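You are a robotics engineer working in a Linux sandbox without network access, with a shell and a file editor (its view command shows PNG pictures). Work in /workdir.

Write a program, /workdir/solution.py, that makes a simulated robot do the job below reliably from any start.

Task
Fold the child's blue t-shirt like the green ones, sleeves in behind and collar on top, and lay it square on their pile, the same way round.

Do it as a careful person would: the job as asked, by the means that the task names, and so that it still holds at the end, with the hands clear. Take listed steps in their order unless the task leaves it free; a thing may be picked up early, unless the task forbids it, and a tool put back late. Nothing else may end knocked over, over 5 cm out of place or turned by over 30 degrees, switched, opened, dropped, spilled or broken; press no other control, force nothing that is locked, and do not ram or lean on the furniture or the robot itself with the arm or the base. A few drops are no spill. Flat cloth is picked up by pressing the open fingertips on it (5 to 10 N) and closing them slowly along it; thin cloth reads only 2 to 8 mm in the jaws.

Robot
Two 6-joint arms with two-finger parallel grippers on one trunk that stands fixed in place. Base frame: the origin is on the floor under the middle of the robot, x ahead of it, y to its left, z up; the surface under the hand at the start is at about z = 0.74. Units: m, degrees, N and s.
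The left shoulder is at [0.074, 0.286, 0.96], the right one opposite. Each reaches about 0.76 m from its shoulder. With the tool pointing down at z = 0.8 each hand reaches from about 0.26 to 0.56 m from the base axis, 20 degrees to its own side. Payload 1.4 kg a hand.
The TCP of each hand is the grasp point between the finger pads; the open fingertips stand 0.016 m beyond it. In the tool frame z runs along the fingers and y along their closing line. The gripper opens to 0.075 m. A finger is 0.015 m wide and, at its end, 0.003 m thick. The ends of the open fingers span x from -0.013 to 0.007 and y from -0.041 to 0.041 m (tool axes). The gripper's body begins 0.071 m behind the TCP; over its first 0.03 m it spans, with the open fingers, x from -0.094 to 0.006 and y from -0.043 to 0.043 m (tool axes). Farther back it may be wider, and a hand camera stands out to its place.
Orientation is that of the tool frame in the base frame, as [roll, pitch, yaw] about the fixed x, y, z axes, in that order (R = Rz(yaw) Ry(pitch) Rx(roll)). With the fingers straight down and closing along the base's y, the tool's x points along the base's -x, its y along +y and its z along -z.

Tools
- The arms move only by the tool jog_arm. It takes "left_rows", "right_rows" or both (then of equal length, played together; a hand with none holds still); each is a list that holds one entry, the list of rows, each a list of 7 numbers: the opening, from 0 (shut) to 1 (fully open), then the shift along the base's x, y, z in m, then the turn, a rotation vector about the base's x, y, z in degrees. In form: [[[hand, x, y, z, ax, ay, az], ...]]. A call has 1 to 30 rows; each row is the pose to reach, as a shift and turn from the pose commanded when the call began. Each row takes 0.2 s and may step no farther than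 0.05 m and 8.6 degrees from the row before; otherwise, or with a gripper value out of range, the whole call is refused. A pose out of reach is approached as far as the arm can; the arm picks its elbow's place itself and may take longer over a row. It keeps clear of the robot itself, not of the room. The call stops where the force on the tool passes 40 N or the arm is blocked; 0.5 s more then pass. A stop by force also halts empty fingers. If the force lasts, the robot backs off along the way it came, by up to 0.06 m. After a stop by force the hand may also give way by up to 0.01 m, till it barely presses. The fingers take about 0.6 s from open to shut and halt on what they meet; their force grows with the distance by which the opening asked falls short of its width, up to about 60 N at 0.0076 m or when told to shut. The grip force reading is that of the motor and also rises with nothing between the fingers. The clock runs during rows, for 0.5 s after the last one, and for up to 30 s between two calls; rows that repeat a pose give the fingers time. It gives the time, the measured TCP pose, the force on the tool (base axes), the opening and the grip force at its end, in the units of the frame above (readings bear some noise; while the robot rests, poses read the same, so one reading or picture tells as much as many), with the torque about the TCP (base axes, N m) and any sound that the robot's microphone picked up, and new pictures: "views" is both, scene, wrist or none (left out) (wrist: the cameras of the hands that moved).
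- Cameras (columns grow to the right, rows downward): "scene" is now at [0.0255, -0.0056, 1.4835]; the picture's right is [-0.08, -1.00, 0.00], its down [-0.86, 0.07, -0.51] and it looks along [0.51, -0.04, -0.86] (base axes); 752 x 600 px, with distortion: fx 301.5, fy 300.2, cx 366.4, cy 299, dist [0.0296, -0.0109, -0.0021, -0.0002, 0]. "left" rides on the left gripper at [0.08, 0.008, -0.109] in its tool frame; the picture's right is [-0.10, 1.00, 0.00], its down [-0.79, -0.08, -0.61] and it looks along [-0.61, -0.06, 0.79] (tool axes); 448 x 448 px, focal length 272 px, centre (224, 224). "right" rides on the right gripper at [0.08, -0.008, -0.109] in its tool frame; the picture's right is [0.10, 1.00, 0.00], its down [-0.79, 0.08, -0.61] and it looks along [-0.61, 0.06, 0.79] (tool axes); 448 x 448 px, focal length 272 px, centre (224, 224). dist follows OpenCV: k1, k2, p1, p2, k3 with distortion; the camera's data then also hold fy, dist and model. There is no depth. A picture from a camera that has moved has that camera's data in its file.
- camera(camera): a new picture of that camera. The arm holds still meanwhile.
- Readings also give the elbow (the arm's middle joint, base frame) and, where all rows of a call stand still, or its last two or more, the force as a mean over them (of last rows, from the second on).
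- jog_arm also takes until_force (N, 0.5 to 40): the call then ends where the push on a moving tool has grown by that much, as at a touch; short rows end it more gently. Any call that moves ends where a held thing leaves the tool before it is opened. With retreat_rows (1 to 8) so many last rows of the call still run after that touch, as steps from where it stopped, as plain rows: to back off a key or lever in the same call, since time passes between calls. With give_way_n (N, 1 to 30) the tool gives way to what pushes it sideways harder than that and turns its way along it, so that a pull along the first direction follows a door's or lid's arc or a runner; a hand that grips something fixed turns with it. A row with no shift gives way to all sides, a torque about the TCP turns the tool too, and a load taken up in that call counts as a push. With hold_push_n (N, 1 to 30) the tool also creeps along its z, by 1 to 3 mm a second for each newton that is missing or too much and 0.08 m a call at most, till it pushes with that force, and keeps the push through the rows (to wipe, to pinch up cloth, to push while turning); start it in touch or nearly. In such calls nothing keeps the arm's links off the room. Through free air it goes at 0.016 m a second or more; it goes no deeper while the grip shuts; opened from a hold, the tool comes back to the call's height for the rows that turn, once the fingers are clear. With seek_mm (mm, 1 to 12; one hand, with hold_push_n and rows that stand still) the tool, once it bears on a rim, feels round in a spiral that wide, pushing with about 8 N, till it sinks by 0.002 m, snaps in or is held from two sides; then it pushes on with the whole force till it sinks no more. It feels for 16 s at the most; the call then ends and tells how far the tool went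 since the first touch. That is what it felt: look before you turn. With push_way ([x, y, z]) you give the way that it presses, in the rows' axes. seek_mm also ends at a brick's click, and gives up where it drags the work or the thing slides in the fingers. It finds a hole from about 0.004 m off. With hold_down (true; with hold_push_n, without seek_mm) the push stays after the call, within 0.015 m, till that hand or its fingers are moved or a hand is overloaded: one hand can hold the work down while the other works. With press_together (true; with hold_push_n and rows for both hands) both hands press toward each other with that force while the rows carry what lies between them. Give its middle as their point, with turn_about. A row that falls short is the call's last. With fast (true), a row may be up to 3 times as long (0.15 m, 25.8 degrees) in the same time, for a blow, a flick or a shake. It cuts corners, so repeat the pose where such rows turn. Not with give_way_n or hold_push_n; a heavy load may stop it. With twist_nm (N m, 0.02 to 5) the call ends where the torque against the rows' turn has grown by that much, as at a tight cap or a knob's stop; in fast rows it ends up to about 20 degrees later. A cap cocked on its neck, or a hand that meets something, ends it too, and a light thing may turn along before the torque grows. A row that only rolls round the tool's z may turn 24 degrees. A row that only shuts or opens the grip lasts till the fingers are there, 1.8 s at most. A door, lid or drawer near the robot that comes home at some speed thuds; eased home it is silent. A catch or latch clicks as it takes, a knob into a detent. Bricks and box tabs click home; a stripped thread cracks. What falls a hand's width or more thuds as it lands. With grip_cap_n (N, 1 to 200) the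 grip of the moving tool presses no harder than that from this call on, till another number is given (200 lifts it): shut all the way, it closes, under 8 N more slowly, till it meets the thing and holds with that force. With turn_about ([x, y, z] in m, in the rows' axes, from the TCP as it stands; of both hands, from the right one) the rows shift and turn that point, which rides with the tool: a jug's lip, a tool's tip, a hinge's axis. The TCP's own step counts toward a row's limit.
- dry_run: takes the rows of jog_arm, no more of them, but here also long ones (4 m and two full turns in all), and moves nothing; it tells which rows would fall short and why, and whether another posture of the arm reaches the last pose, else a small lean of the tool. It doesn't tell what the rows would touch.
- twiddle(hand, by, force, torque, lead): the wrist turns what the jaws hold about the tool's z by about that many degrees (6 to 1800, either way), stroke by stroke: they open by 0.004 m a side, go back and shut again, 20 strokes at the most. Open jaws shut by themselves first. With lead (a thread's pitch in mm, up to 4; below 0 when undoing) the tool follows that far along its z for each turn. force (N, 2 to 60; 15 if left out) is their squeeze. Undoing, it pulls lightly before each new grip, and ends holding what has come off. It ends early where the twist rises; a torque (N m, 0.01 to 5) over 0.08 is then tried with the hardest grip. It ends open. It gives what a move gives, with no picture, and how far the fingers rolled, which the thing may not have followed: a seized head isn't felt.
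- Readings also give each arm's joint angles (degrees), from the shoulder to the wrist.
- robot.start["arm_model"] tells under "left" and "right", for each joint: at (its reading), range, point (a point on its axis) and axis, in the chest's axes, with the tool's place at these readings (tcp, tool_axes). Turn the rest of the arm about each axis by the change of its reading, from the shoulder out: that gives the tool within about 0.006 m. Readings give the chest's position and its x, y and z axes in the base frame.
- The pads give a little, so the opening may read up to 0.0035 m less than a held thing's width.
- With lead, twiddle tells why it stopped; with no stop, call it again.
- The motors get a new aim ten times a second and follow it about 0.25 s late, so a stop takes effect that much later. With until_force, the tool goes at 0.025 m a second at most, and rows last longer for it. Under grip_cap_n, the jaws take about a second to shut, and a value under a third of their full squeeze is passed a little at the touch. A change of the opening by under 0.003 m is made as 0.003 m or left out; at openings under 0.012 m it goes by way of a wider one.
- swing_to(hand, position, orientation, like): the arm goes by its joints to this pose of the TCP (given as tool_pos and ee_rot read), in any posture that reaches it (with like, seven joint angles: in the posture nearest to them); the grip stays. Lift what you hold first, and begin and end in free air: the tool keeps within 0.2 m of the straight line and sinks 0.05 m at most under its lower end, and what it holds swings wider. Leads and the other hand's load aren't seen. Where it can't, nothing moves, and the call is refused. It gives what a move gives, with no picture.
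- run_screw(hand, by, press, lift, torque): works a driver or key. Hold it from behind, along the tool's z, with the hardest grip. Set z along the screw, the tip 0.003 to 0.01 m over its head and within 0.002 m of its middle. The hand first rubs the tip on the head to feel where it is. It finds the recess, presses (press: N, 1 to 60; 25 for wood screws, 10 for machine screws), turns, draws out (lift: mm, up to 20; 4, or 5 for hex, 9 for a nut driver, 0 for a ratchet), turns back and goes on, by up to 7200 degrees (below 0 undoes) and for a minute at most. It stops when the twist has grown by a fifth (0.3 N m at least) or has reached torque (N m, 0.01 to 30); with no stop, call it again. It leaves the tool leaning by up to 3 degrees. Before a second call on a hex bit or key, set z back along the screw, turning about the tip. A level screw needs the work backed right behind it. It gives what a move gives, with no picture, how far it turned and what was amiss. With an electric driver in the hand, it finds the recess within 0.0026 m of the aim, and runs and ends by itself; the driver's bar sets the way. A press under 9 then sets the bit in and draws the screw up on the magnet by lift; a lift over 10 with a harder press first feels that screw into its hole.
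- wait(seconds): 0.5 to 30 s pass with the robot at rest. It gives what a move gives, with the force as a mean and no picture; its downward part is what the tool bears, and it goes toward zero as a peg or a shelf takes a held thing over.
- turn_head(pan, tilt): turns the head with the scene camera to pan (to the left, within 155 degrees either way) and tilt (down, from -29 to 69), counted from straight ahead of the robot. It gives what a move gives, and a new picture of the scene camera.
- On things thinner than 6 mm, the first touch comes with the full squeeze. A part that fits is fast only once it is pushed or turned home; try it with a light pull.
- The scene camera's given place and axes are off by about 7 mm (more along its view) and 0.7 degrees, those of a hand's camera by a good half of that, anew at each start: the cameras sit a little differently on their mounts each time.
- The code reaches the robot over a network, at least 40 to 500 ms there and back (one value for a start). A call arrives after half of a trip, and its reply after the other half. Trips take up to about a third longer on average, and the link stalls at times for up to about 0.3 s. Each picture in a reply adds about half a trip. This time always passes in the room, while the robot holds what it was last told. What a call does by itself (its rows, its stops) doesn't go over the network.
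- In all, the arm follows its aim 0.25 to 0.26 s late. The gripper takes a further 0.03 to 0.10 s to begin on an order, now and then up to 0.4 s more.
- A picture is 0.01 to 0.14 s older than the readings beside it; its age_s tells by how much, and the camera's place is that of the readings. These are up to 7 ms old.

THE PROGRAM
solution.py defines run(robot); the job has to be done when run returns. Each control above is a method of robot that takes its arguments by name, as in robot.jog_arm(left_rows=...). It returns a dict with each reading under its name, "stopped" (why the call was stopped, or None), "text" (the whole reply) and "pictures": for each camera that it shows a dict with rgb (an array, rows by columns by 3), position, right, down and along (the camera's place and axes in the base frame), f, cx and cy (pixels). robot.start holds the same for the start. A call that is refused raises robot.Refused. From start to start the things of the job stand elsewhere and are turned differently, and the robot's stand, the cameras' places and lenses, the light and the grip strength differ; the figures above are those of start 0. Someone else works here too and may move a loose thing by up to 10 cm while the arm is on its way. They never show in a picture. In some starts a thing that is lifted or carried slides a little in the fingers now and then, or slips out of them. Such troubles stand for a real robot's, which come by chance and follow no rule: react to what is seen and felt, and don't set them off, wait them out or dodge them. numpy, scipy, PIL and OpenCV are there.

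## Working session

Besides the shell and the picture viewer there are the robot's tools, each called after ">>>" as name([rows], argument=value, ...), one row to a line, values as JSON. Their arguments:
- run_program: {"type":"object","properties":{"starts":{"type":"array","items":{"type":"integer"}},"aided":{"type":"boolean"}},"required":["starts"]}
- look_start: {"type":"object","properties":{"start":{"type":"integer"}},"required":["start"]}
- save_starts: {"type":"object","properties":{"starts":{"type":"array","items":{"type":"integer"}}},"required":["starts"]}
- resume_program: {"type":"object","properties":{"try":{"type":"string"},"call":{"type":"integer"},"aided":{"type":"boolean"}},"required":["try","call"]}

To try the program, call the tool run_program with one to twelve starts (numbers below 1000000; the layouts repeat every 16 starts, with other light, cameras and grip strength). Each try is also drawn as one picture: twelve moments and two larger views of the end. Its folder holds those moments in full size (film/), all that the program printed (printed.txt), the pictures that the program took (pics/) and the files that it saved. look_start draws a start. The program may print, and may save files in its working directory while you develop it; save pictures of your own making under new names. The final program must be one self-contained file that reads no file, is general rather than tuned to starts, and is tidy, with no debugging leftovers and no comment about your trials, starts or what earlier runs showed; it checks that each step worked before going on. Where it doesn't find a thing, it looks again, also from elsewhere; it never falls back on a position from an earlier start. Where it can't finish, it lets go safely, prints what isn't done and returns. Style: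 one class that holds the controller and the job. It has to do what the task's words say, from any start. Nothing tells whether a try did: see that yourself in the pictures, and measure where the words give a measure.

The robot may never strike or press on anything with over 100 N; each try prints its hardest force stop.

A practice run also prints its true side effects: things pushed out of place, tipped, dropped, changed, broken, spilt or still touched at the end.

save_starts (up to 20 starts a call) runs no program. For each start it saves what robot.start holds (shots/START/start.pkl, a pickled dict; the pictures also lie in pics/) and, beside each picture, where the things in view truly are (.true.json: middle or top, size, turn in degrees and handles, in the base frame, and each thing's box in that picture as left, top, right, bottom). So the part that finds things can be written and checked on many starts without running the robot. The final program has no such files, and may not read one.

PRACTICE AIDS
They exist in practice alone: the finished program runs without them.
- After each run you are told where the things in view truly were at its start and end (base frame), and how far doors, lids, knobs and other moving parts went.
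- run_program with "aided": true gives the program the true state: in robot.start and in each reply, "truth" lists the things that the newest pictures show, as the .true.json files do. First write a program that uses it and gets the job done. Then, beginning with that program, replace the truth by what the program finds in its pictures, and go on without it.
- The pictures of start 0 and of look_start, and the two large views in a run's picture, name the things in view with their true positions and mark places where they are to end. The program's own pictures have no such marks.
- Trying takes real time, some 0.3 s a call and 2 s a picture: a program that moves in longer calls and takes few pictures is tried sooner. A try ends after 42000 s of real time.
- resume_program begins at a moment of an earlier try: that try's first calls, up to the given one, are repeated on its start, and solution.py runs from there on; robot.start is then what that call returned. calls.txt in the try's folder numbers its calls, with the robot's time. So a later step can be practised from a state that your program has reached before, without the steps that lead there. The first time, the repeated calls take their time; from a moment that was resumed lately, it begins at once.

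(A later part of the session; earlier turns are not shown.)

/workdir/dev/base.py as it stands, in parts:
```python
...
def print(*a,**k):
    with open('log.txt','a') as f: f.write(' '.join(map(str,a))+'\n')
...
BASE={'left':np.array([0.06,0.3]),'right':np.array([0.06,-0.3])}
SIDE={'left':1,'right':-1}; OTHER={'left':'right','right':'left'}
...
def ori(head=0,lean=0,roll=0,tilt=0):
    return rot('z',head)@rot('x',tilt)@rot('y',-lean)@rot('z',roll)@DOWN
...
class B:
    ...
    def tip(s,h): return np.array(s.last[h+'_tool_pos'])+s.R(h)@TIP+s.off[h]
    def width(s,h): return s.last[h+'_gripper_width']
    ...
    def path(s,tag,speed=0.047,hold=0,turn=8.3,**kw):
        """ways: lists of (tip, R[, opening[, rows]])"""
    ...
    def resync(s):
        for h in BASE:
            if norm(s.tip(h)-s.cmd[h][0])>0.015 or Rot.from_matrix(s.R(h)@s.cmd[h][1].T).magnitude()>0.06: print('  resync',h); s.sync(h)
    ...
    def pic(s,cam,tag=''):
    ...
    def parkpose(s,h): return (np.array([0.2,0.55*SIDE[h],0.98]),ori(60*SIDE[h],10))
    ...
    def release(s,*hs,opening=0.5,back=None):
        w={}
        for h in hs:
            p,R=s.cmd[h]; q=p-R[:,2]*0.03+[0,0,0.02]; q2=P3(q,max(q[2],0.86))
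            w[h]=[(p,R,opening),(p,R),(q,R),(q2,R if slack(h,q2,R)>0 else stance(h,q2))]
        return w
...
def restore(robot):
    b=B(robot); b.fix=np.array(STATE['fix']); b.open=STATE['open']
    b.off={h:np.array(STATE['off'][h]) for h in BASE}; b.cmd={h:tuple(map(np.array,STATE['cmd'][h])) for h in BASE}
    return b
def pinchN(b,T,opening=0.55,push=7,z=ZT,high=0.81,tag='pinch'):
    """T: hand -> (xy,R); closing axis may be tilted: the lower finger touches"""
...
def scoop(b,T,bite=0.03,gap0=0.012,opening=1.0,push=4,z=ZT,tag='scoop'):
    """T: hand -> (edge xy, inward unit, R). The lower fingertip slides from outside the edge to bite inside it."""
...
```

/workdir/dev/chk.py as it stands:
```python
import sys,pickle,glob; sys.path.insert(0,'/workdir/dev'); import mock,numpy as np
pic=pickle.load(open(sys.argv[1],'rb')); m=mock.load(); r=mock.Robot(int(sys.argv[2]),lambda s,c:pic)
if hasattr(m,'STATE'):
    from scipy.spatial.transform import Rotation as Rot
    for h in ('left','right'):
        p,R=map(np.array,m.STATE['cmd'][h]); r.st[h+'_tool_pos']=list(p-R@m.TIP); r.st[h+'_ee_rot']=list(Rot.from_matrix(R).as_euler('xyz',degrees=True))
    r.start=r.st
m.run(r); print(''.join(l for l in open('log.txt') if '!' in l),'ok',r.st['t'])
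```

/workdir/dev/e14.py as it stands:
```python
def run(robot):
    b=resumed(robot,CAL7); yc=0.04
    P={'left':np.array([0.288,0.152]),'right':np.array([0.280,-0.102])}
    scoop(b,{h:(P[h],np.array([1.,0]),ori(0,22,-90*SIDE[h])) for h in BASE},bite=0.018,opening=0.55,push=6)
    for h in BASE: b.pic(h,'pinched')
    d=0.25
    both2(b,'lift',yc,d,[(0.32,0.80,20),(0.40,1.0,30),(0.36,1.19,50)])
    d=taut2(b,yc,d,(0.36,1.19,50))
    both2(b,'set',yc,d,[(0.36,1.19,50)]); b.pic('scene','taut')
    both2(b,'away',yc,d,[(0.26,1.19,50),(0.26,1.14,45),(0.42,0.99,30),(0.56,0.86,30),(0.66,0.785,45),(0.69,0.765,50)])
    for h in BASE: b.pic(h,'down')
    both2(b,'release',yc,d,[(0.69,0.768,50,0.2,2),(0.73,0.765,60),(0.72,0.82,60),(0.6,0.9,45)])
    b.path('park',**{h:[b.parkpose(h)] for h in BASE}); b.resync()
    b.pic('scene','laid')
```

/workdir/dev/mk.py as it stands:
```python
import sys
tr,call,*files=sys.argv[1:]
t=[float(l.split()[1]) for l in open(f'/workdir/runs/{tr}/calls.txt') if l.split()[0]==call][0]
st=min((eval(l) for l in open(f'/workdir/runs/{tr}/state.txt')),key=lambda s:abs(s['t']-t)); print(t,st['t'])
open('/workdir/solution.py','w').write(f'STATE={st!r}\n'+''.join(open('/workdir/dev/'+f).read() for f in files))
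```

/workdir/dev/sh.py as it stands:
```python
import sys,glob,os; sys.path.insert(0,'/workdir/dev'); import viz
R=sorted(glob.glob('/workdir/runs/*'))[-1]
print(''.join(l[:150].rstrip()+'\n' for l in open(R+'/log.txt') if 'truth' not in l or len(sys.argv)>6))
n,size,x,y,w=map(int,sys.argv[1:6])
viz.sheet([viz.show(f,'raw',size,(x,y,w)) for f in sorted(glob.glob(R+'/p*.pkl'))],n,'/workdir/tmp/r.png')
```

View /workdir/tmp/r.png

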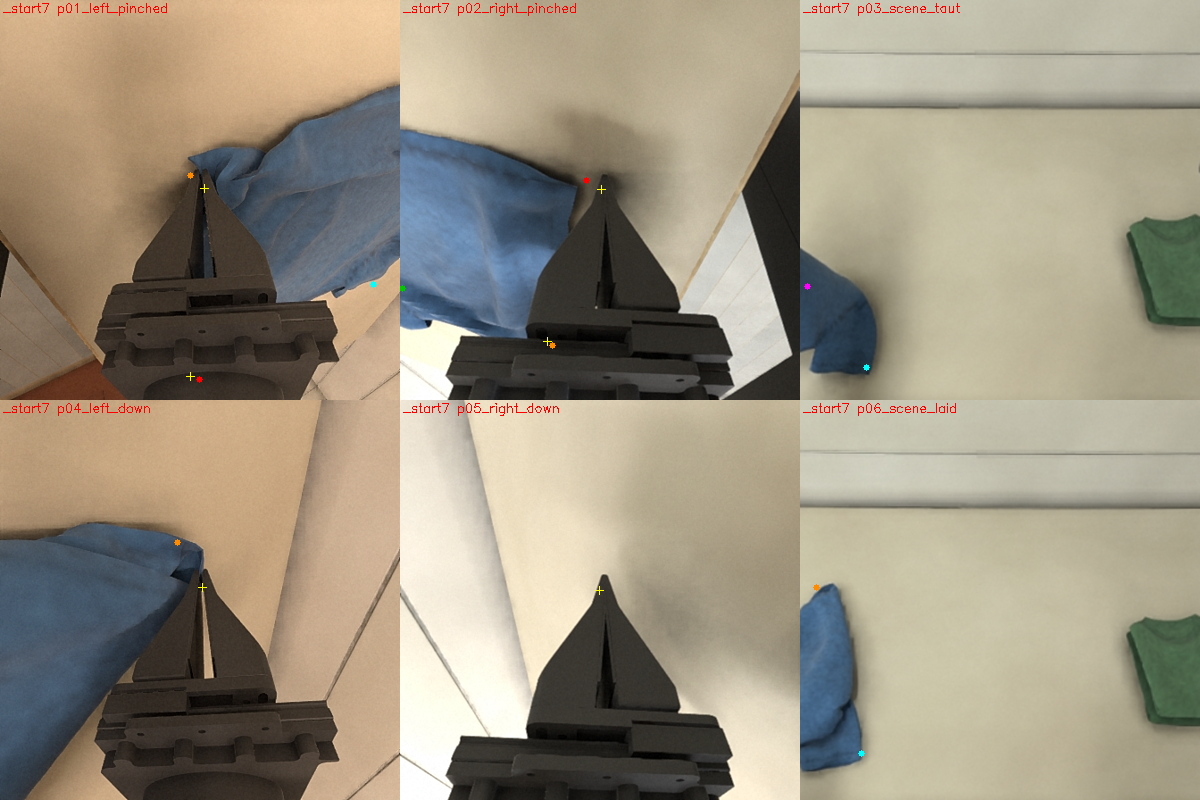

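```bash
cd /workdir; python3 - <<'E'
s=open('dev/e14.py').read()
s=s.replace("""    scoop(b,{h:(P[h],np.array([1.,0]),ori(0,22,-90*SIDE[h])) for h in BASE},bite=0.018,opening=0.55,push=6)
    for h in BASE: b.pic(h,'pinched')
""","""    pinchN(b,{h:(P[h]+[0.003,0],ori(0,0,-90*SIDE[h])) for h in BASE},opening=0.5,push=6)
    for h in BASE: b.pic(h,'pinched')
    if min(b.width(h) for h in BASE)<0.0008: return
""").replace("[(0.32,0.80,20)","[(0.30,0.80,5)")
open('dev/e14.py','w').write(s)
E
cat dev/base.py dev/e14.py > solution.py; python3 dev/chk.py /workdir/runs/012_start7/p07_scene_folded.pkl 7
```

```text
 ok 32.199999999999996
```

>>> resume_program(try="007_start7", call=29, aided=true)

```text
start 7: the program ran to its end; ended at 102 s after 16 calls; force stops 0; side effects: none; picture: runs/019_start7/film.png
truly, at the start (base frame, m): blue t-shirt middle [0.445, -0.035, 0.766], its own corners (two of the hem, then the upper outer ends) [[0.462, -0.044, 0.741], [0.435, 0.018, 0.741], [0.417, 0.056, 0.745], [0.503, -0.116, 0.741]], the middle of its top edge [0.458, 0.079, 0.741], 24% lying open; folded green t-shirt middle [0.48, -0.357, 0.771], turned -86.0 degrees; folded green t-shirt middle [0.481, -0.352, 0.75], turned -89.0 degrees
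truly, at the end (base frame, m): blue t-shirt middle [0.5, 0.065, 0.747], its own corners (two of the hem, then the upper outer ends) [[0.706, -0.113, 0.751], [0.709, 0.179, 0.749], [0.397, 0.234, 0.741], [0.391, -0.111, 0.741]], the middle of its top edge [0.313, 0.105, 0.743], 84% lying open; folded green t-shirt middle [0.48, -0.357, 0.771], turned -86.0 degrees; folded green t-shirt middle [0.481, -0.352, 0.75], turned -89.0 degrees
```

```bash
cd /workdir; python3 dev/sh.py 3 400 210 90 320 1
```

```text
over t=78.3 wall=6 | l [0.297 0.155 0.759] e[6 3 1] F[0 0 4] w36.9 | r [ 0.282 -0.105  0.753] e[-1 -3 -5] F[0 0 1] w37.2
pinch t=81.2 wall=40 | l [0.3   0.156 0.742] e[14  1  6] F[1 1 4] w2.7 | r [ 0.29  -0.105  0.743] e[12  1  8] F[-1  0  9] w1.5
   pic1 truth [[0.288, -0.117, 0.74], [0.296, 0.17, 0.746], [0.553, 0.172, 0.741], [0.591, -0.136, 0.745], [0.687, 0.065, 0.743]] 0.83 0.77 l [0.273 0
   pic2 truth [[0.288, -0.117, 0.74], [0.296, 0.17, 0.746], [0.553, 0.172, 0.741], [0.591, -0.136, 0.745], [0.687, 0.065, 0.743]] 0.83 0.77 l [0.273 0
lift t=84.9 wall=89 | l [0.362 0.171 1.186] e[ 2  6 -4] F[ 0  2 -4] w2.7 | r [ 0.361 -0.088  1.188] e[ 1 -3 -2] F[-1 -5 -4] w1.5
   gap 0.25 0.258
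wider t=85.9 wall=100 | l [0.362 0.183 1.187] e[ 2  3 -3] F[ 1 -3  3] w2.7 | r [ 0.361 -0.101  1.185] e[ 1 -1 -5] F[1 2 3] w1.5
   gap 0.28 0.284
wider t=86.8 wall=109 | l [0.363 0.191 1.186] e[ 3 -4 -4] F[ 2 -6  4] w2.7 | r [ 0.36  -0.111  1.184] e[ 0  4 -6] F[2 6 5] w1.5
   gap 0.31 0.302
wider t=87.7 wall=120 | l [0.364 0.198 1.185] e[  4 -12  -5] F[ 0 -6  3] w2.7 | r [ 0.36  -0.116  1.182] e[ 0 14 -8] F[2 6 3] w1.5
   gap 0.34 0.314
set t=88.7 wall=131 | l [0.362 0.192 1.185] e[ 2 -6 -5] F[-2  1 -7] w2.7 | r [ 0.359 -0.112  1.182] e[-1  7 -8] F[0 2 0] w1.5
   pic3 truth [[0.356, -0.119, 1.175], [0.35, 0.205, 1.189], [0.376, 0.223, 0.858], [0.37, -0.097, 0.837], [0.354, 0.108, 0.79]] 0.14 1.199 l [0.312 0
away t=93.9 wall=200 | l [0.689 0.188 0.766] e[ -1 -11   1] F[ 4 -3 -1] w2.3 | r [ 0.686 -0.109  0.762] e[-4  9 -3] F[-10  -2   4] w1.5
   pic4 truth [[0.688, -0.12, 0.757], [0.681, 0.202, 0.769], [0.397, 0.234, 0.741], [0.391, -0.111, 0.741], [0.313, 0.105, 0.743]] 0.76 0.78 l [0.308
   pic5 truth [[0.688, -0.12, 0.757], [0.681, 0.202, 0.769], [0.397, 0.234, 0.741], [0.391, -0.111, 0.741], [0.313, 0.105, 0.743]] 0.76 0.78 l [0.308
release t=97.2 wall=232 | l [0.604 0.203 0.9  ] e[4 5 0] F[ 7 -3 -1] w15.6 | r [ 0.601 -0.118  0.898] e[ 1  1 -2] F[ 6  3 -1] w14.4
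park t=101.6 wall=235 | l [0.203 0.553 0.981] e[3 3 1] F[-4 -6 -3] w15.6 | r [ 0.202 -0.551  0.977] e[ 2 -1 -3] F[-2  4 -4] w14.4
   pic6 truth [[0.706, -0.113, 0.751], [0.709, 0.179, 0.749], [0.397, 0.234, 0.741], [0.391, -0.111, 0.741], [0.313, 0.105, 0.743]] 0.84 0.779
```

View /workdir/tmp/r.png

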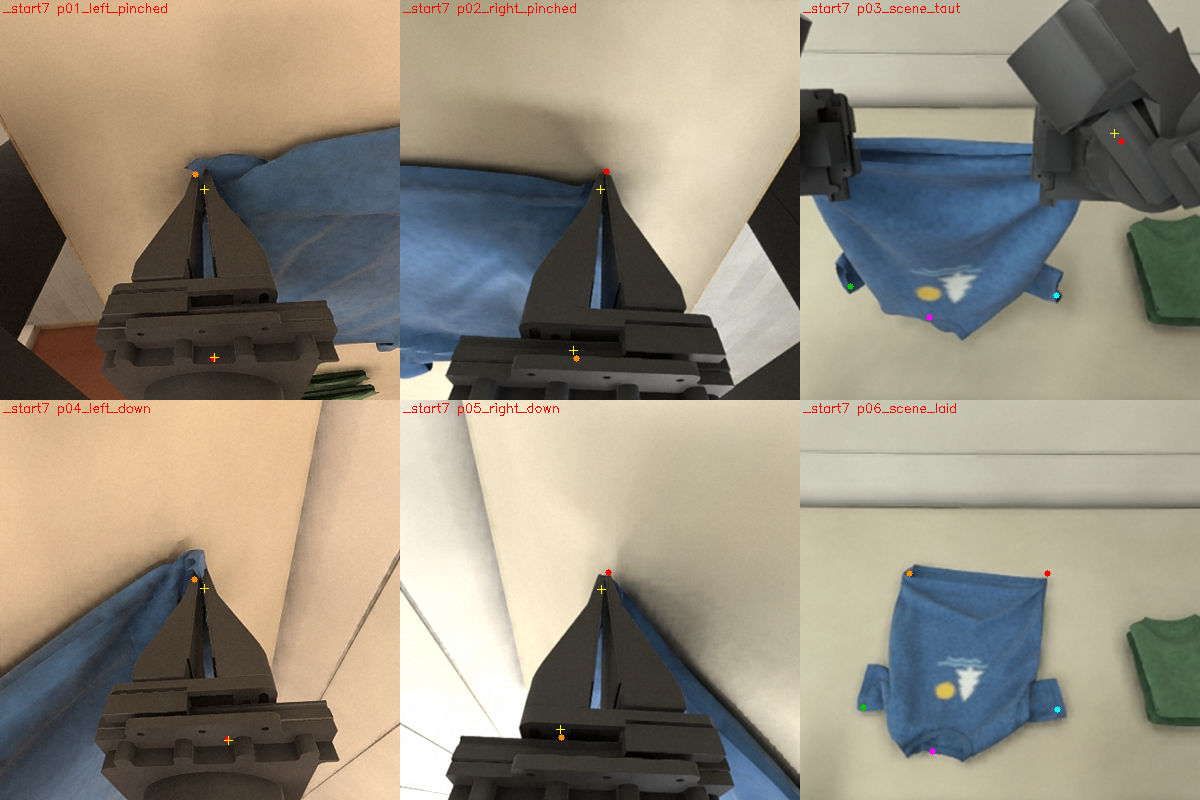

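```bash
cd /workdir; cat > dev/e15.py <<'E'
def run(robot):
    b=restore(robot)
    P={'left':np.array([0.408,0.236]),'right':np.array([0.402,-0.118])}
    pinchN(b,{h:(P[h],ori(0,0)) for h in BASE},opening=0.5,push=6)
    for h in BASE: b.pic(h,'pinched')
    if min(b.width(h) for h in BASE)<0.0008: return
    yc=0.068; d=0.37
    def go(tag,d,z,x=0.40): b.path(tag,**{h:[(np.array([x,yc+SIDE[h]*d/2,z]),ori(0,0))] for h in BASE},speed=0.025)
    go('up',d,0.758); b.pic('scene','up')
    d=0.40
    while d<0.5:
        d+=0.02; go('wider',d,0.758); m=b.tip('left')[1]-b.tip('right')[1]; print('   gap',round(d,3),round(m,3)); b.pic('scene','wide')
        if d-m>0.008: break
    go('down',m,0.748)
    w=b.release('left','right',opening=0.4); b.path('release',**{h:w[h]+[b.parkpose(h)] for h in w}); b.resync()
    b.pic('scene','laid')
E
tail -2 runs/019_start7/calls.txt; python3 dev/mk.py 019_start7 44 base.py e15.py
```

```text
44 101.6 s jog_arm
45 101.8 s camera
101.6 101.6
```

>>> resume_program(try="019_start7", call=44, aided=true)

```text
start 7: the program ran to its end; ended at 121 s after 17 calls; force stops 0; side effects: none; picture: runs/020_start7/film.png
truly, at the start (base frame, m): blue t-shirt middle [0.445, -0.035, 0.766], its own corners (two of the hem, then the upper outer ends) [[0.462, -0.044, 0.741], [0.435, 0.018, 0.741], [0.417, 0.056, 0.745], [0.503, -0.116, 0.741]], the middle of its top edge [0.458, 0.079, 0.741], 24% lying open; folded green t-shirt middle [0.48, -0.357, 0.771], turned -86.0 degrees; folded green t-shirt middle [0.481, -0.352, 0.75], turned -89.0 degrees
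truly, at the end (base frame, m): blue t-shirt middle [0.478, 0.051, 0.745], its own corners (two of the hem, then the upper outer ends) [[0.692, -0.111, 0.752], [0.663, 0.179, 0.748], [0.389, 0.299, 0.744], [0.396, -0.162, 0.741]], the middle of its top edge [0.296, 0.057, 0.742], 88% lying open; folded green t-shirt middle [0.48, -0.357, 0.771], turned -86.0 degrees; folded green t-shirt middle [0.481, -0.352, 0.75], turned -89.0 degrees
```

```bash
cd /workdir; python3 dev/sh.py 4 380 200 130 300 1
```

```text
over t=105.1 wall=5 | l [0.411 0.239 0.758] e[3 3 0] F[1 0 3] w37.2 | r [ 0.401 -0.122  0.757] e[-1 -4 -1] F[-1  0  1] w37.6
pinch t=108.0 wall=40 | l [0.409 0.235 0.742] e[ 8 -2  9] F[3 0 3] w3.8 | r [ 0.399 -0.117  0.741] e[ 4  5 10] F[0 1 6] w2.7
   pic1 truth [[0.706, -0.113, 0.751], [0.709, 0.179, 0.749], [0.403, 0.237, 0.741], [0.39, -0.117, 0.741], [0.313, 0.103, 0.743]] 0.85 0.777 l [0.458
   pic2 truth [[0.706, -0.113, 0.751], [0.709, 0.179, 0.749], [0.403, 0.237, 0.741], [0.39, -0.117, 0.741], [0.313, 0.103, 0.743]] 0.85 0.777 l [0.458
up t=110.2 wall=72 | l [0.405 0.253 0.757] e[ 5  0 -1] F[ 2 -1 -1] w3.4 | r [ 0.4   -0.119  0.752] e[ 0 -2 -6] F[-1 -1 -1] w1.9
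   pic3 truth [[0.706, -0.113, 0.751], [0.708, 0.179, 0.75], [0.4, 0.255, 0.756], [0.395, -0.122, 0.741], [0.314, 0.102, 0.743]] 0.87 0.777 l [0.473 0
wider t=111.6 wall=90 | l [0.402 0.277 0.757] e[ 2 -1 -1] F[ 1 -1 -1] w3.8 | r [ 0.399 -0.142  0.753] e[-1  0 -5] F[-4 -1  1] w1.9
   gap 0.42 0.418
   pic4 truth [[0.703, -0.114, 0.752], [0.692, 0.178, 0.75], [0.397, 0.279, 0.757], [0.394, -0.142, 0.742], [0.308, 0.085, 0.742]] 0.9 0.777 l [0.493
wider t=112.8 wall=102 | l [0.403 0.287 0.758] e[ 3 -1  0] F[ 2  0 -1] w3.8 | r [ 0.399 -0.151  0.752] e[-1  1 -6] F[-1  0  0] w1.9
   gap 0.44 0.437
   pic5 truth [[0.7, -0.112, 0.753], [0.685, 0.178, 0.749], [0.397, 0.29, 0.757], [0.395, -0.15, 0.741], [0.306, 0.078, 0.742]] 0.9 0.777 l [0.497 0.3
wider t=114.0 wall=115 | l [0.402 0.297 0.758] e[ 2 -1  0] F[ 3 -2 -1] w3.8 | r [ 0.4   -0.16   0.752] e[ 0  2 -6] F[ 2  2 -1] w1.9
   gap 0.46 0.457
   pic6 truth [[0.693, -0.107, 0.753], [0.672, 0.179, 0.749], [0.396, 0.3, 0.757], [0.396, -0.159, 0.741], [0.305, 0.07, 0.742]] 0.88 0.781 l [0.498 0
wider t=115.2 wall=133 | l [0.401 0.302 0.758] e[ 1 -6  0] F[ 0 -2  0] w3.8 | r [ 0.401 -0.166  0.753] e[ 1  6 -5] F[ 5  4 -3] w1.9
   gap 0.48 0.468
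   pic7 truth [[0.688, -0.107, 0.753], [0.666, 0.179, 0.749], [0.396, 0.306, 0.757], [0.397, -0.164, 0.741], [0.307, 0.069, 0.742]] 0.87 0.776 l [0.5
down t=116.4 wall=156 | l [0.404 0.299 0.75 ] e[ 4 -3  2] F[ 3  0 -1] w3.8 | r [ 0.403 -0.163  0.747] e[ 3  3 -1] F[-2 -1  1] w1.9
release t=120.5 wall=172 | l [0.205 0.553 0.981] e[5 3 1] F[1 2 1] w29.6 | r [ 0.201 -0.551  0.974] e[ 1 -1 -6] F[ 2 -1  1] w29.6
   pic8 truth [[0.692, -0.111, 0.752], [0.663, 0.179, 0.748], [0.389, 0.299, 0.744], [0.396, -0.162, 0.741], [0.296, 0.057, 0.742]] 0.88 0.766
```

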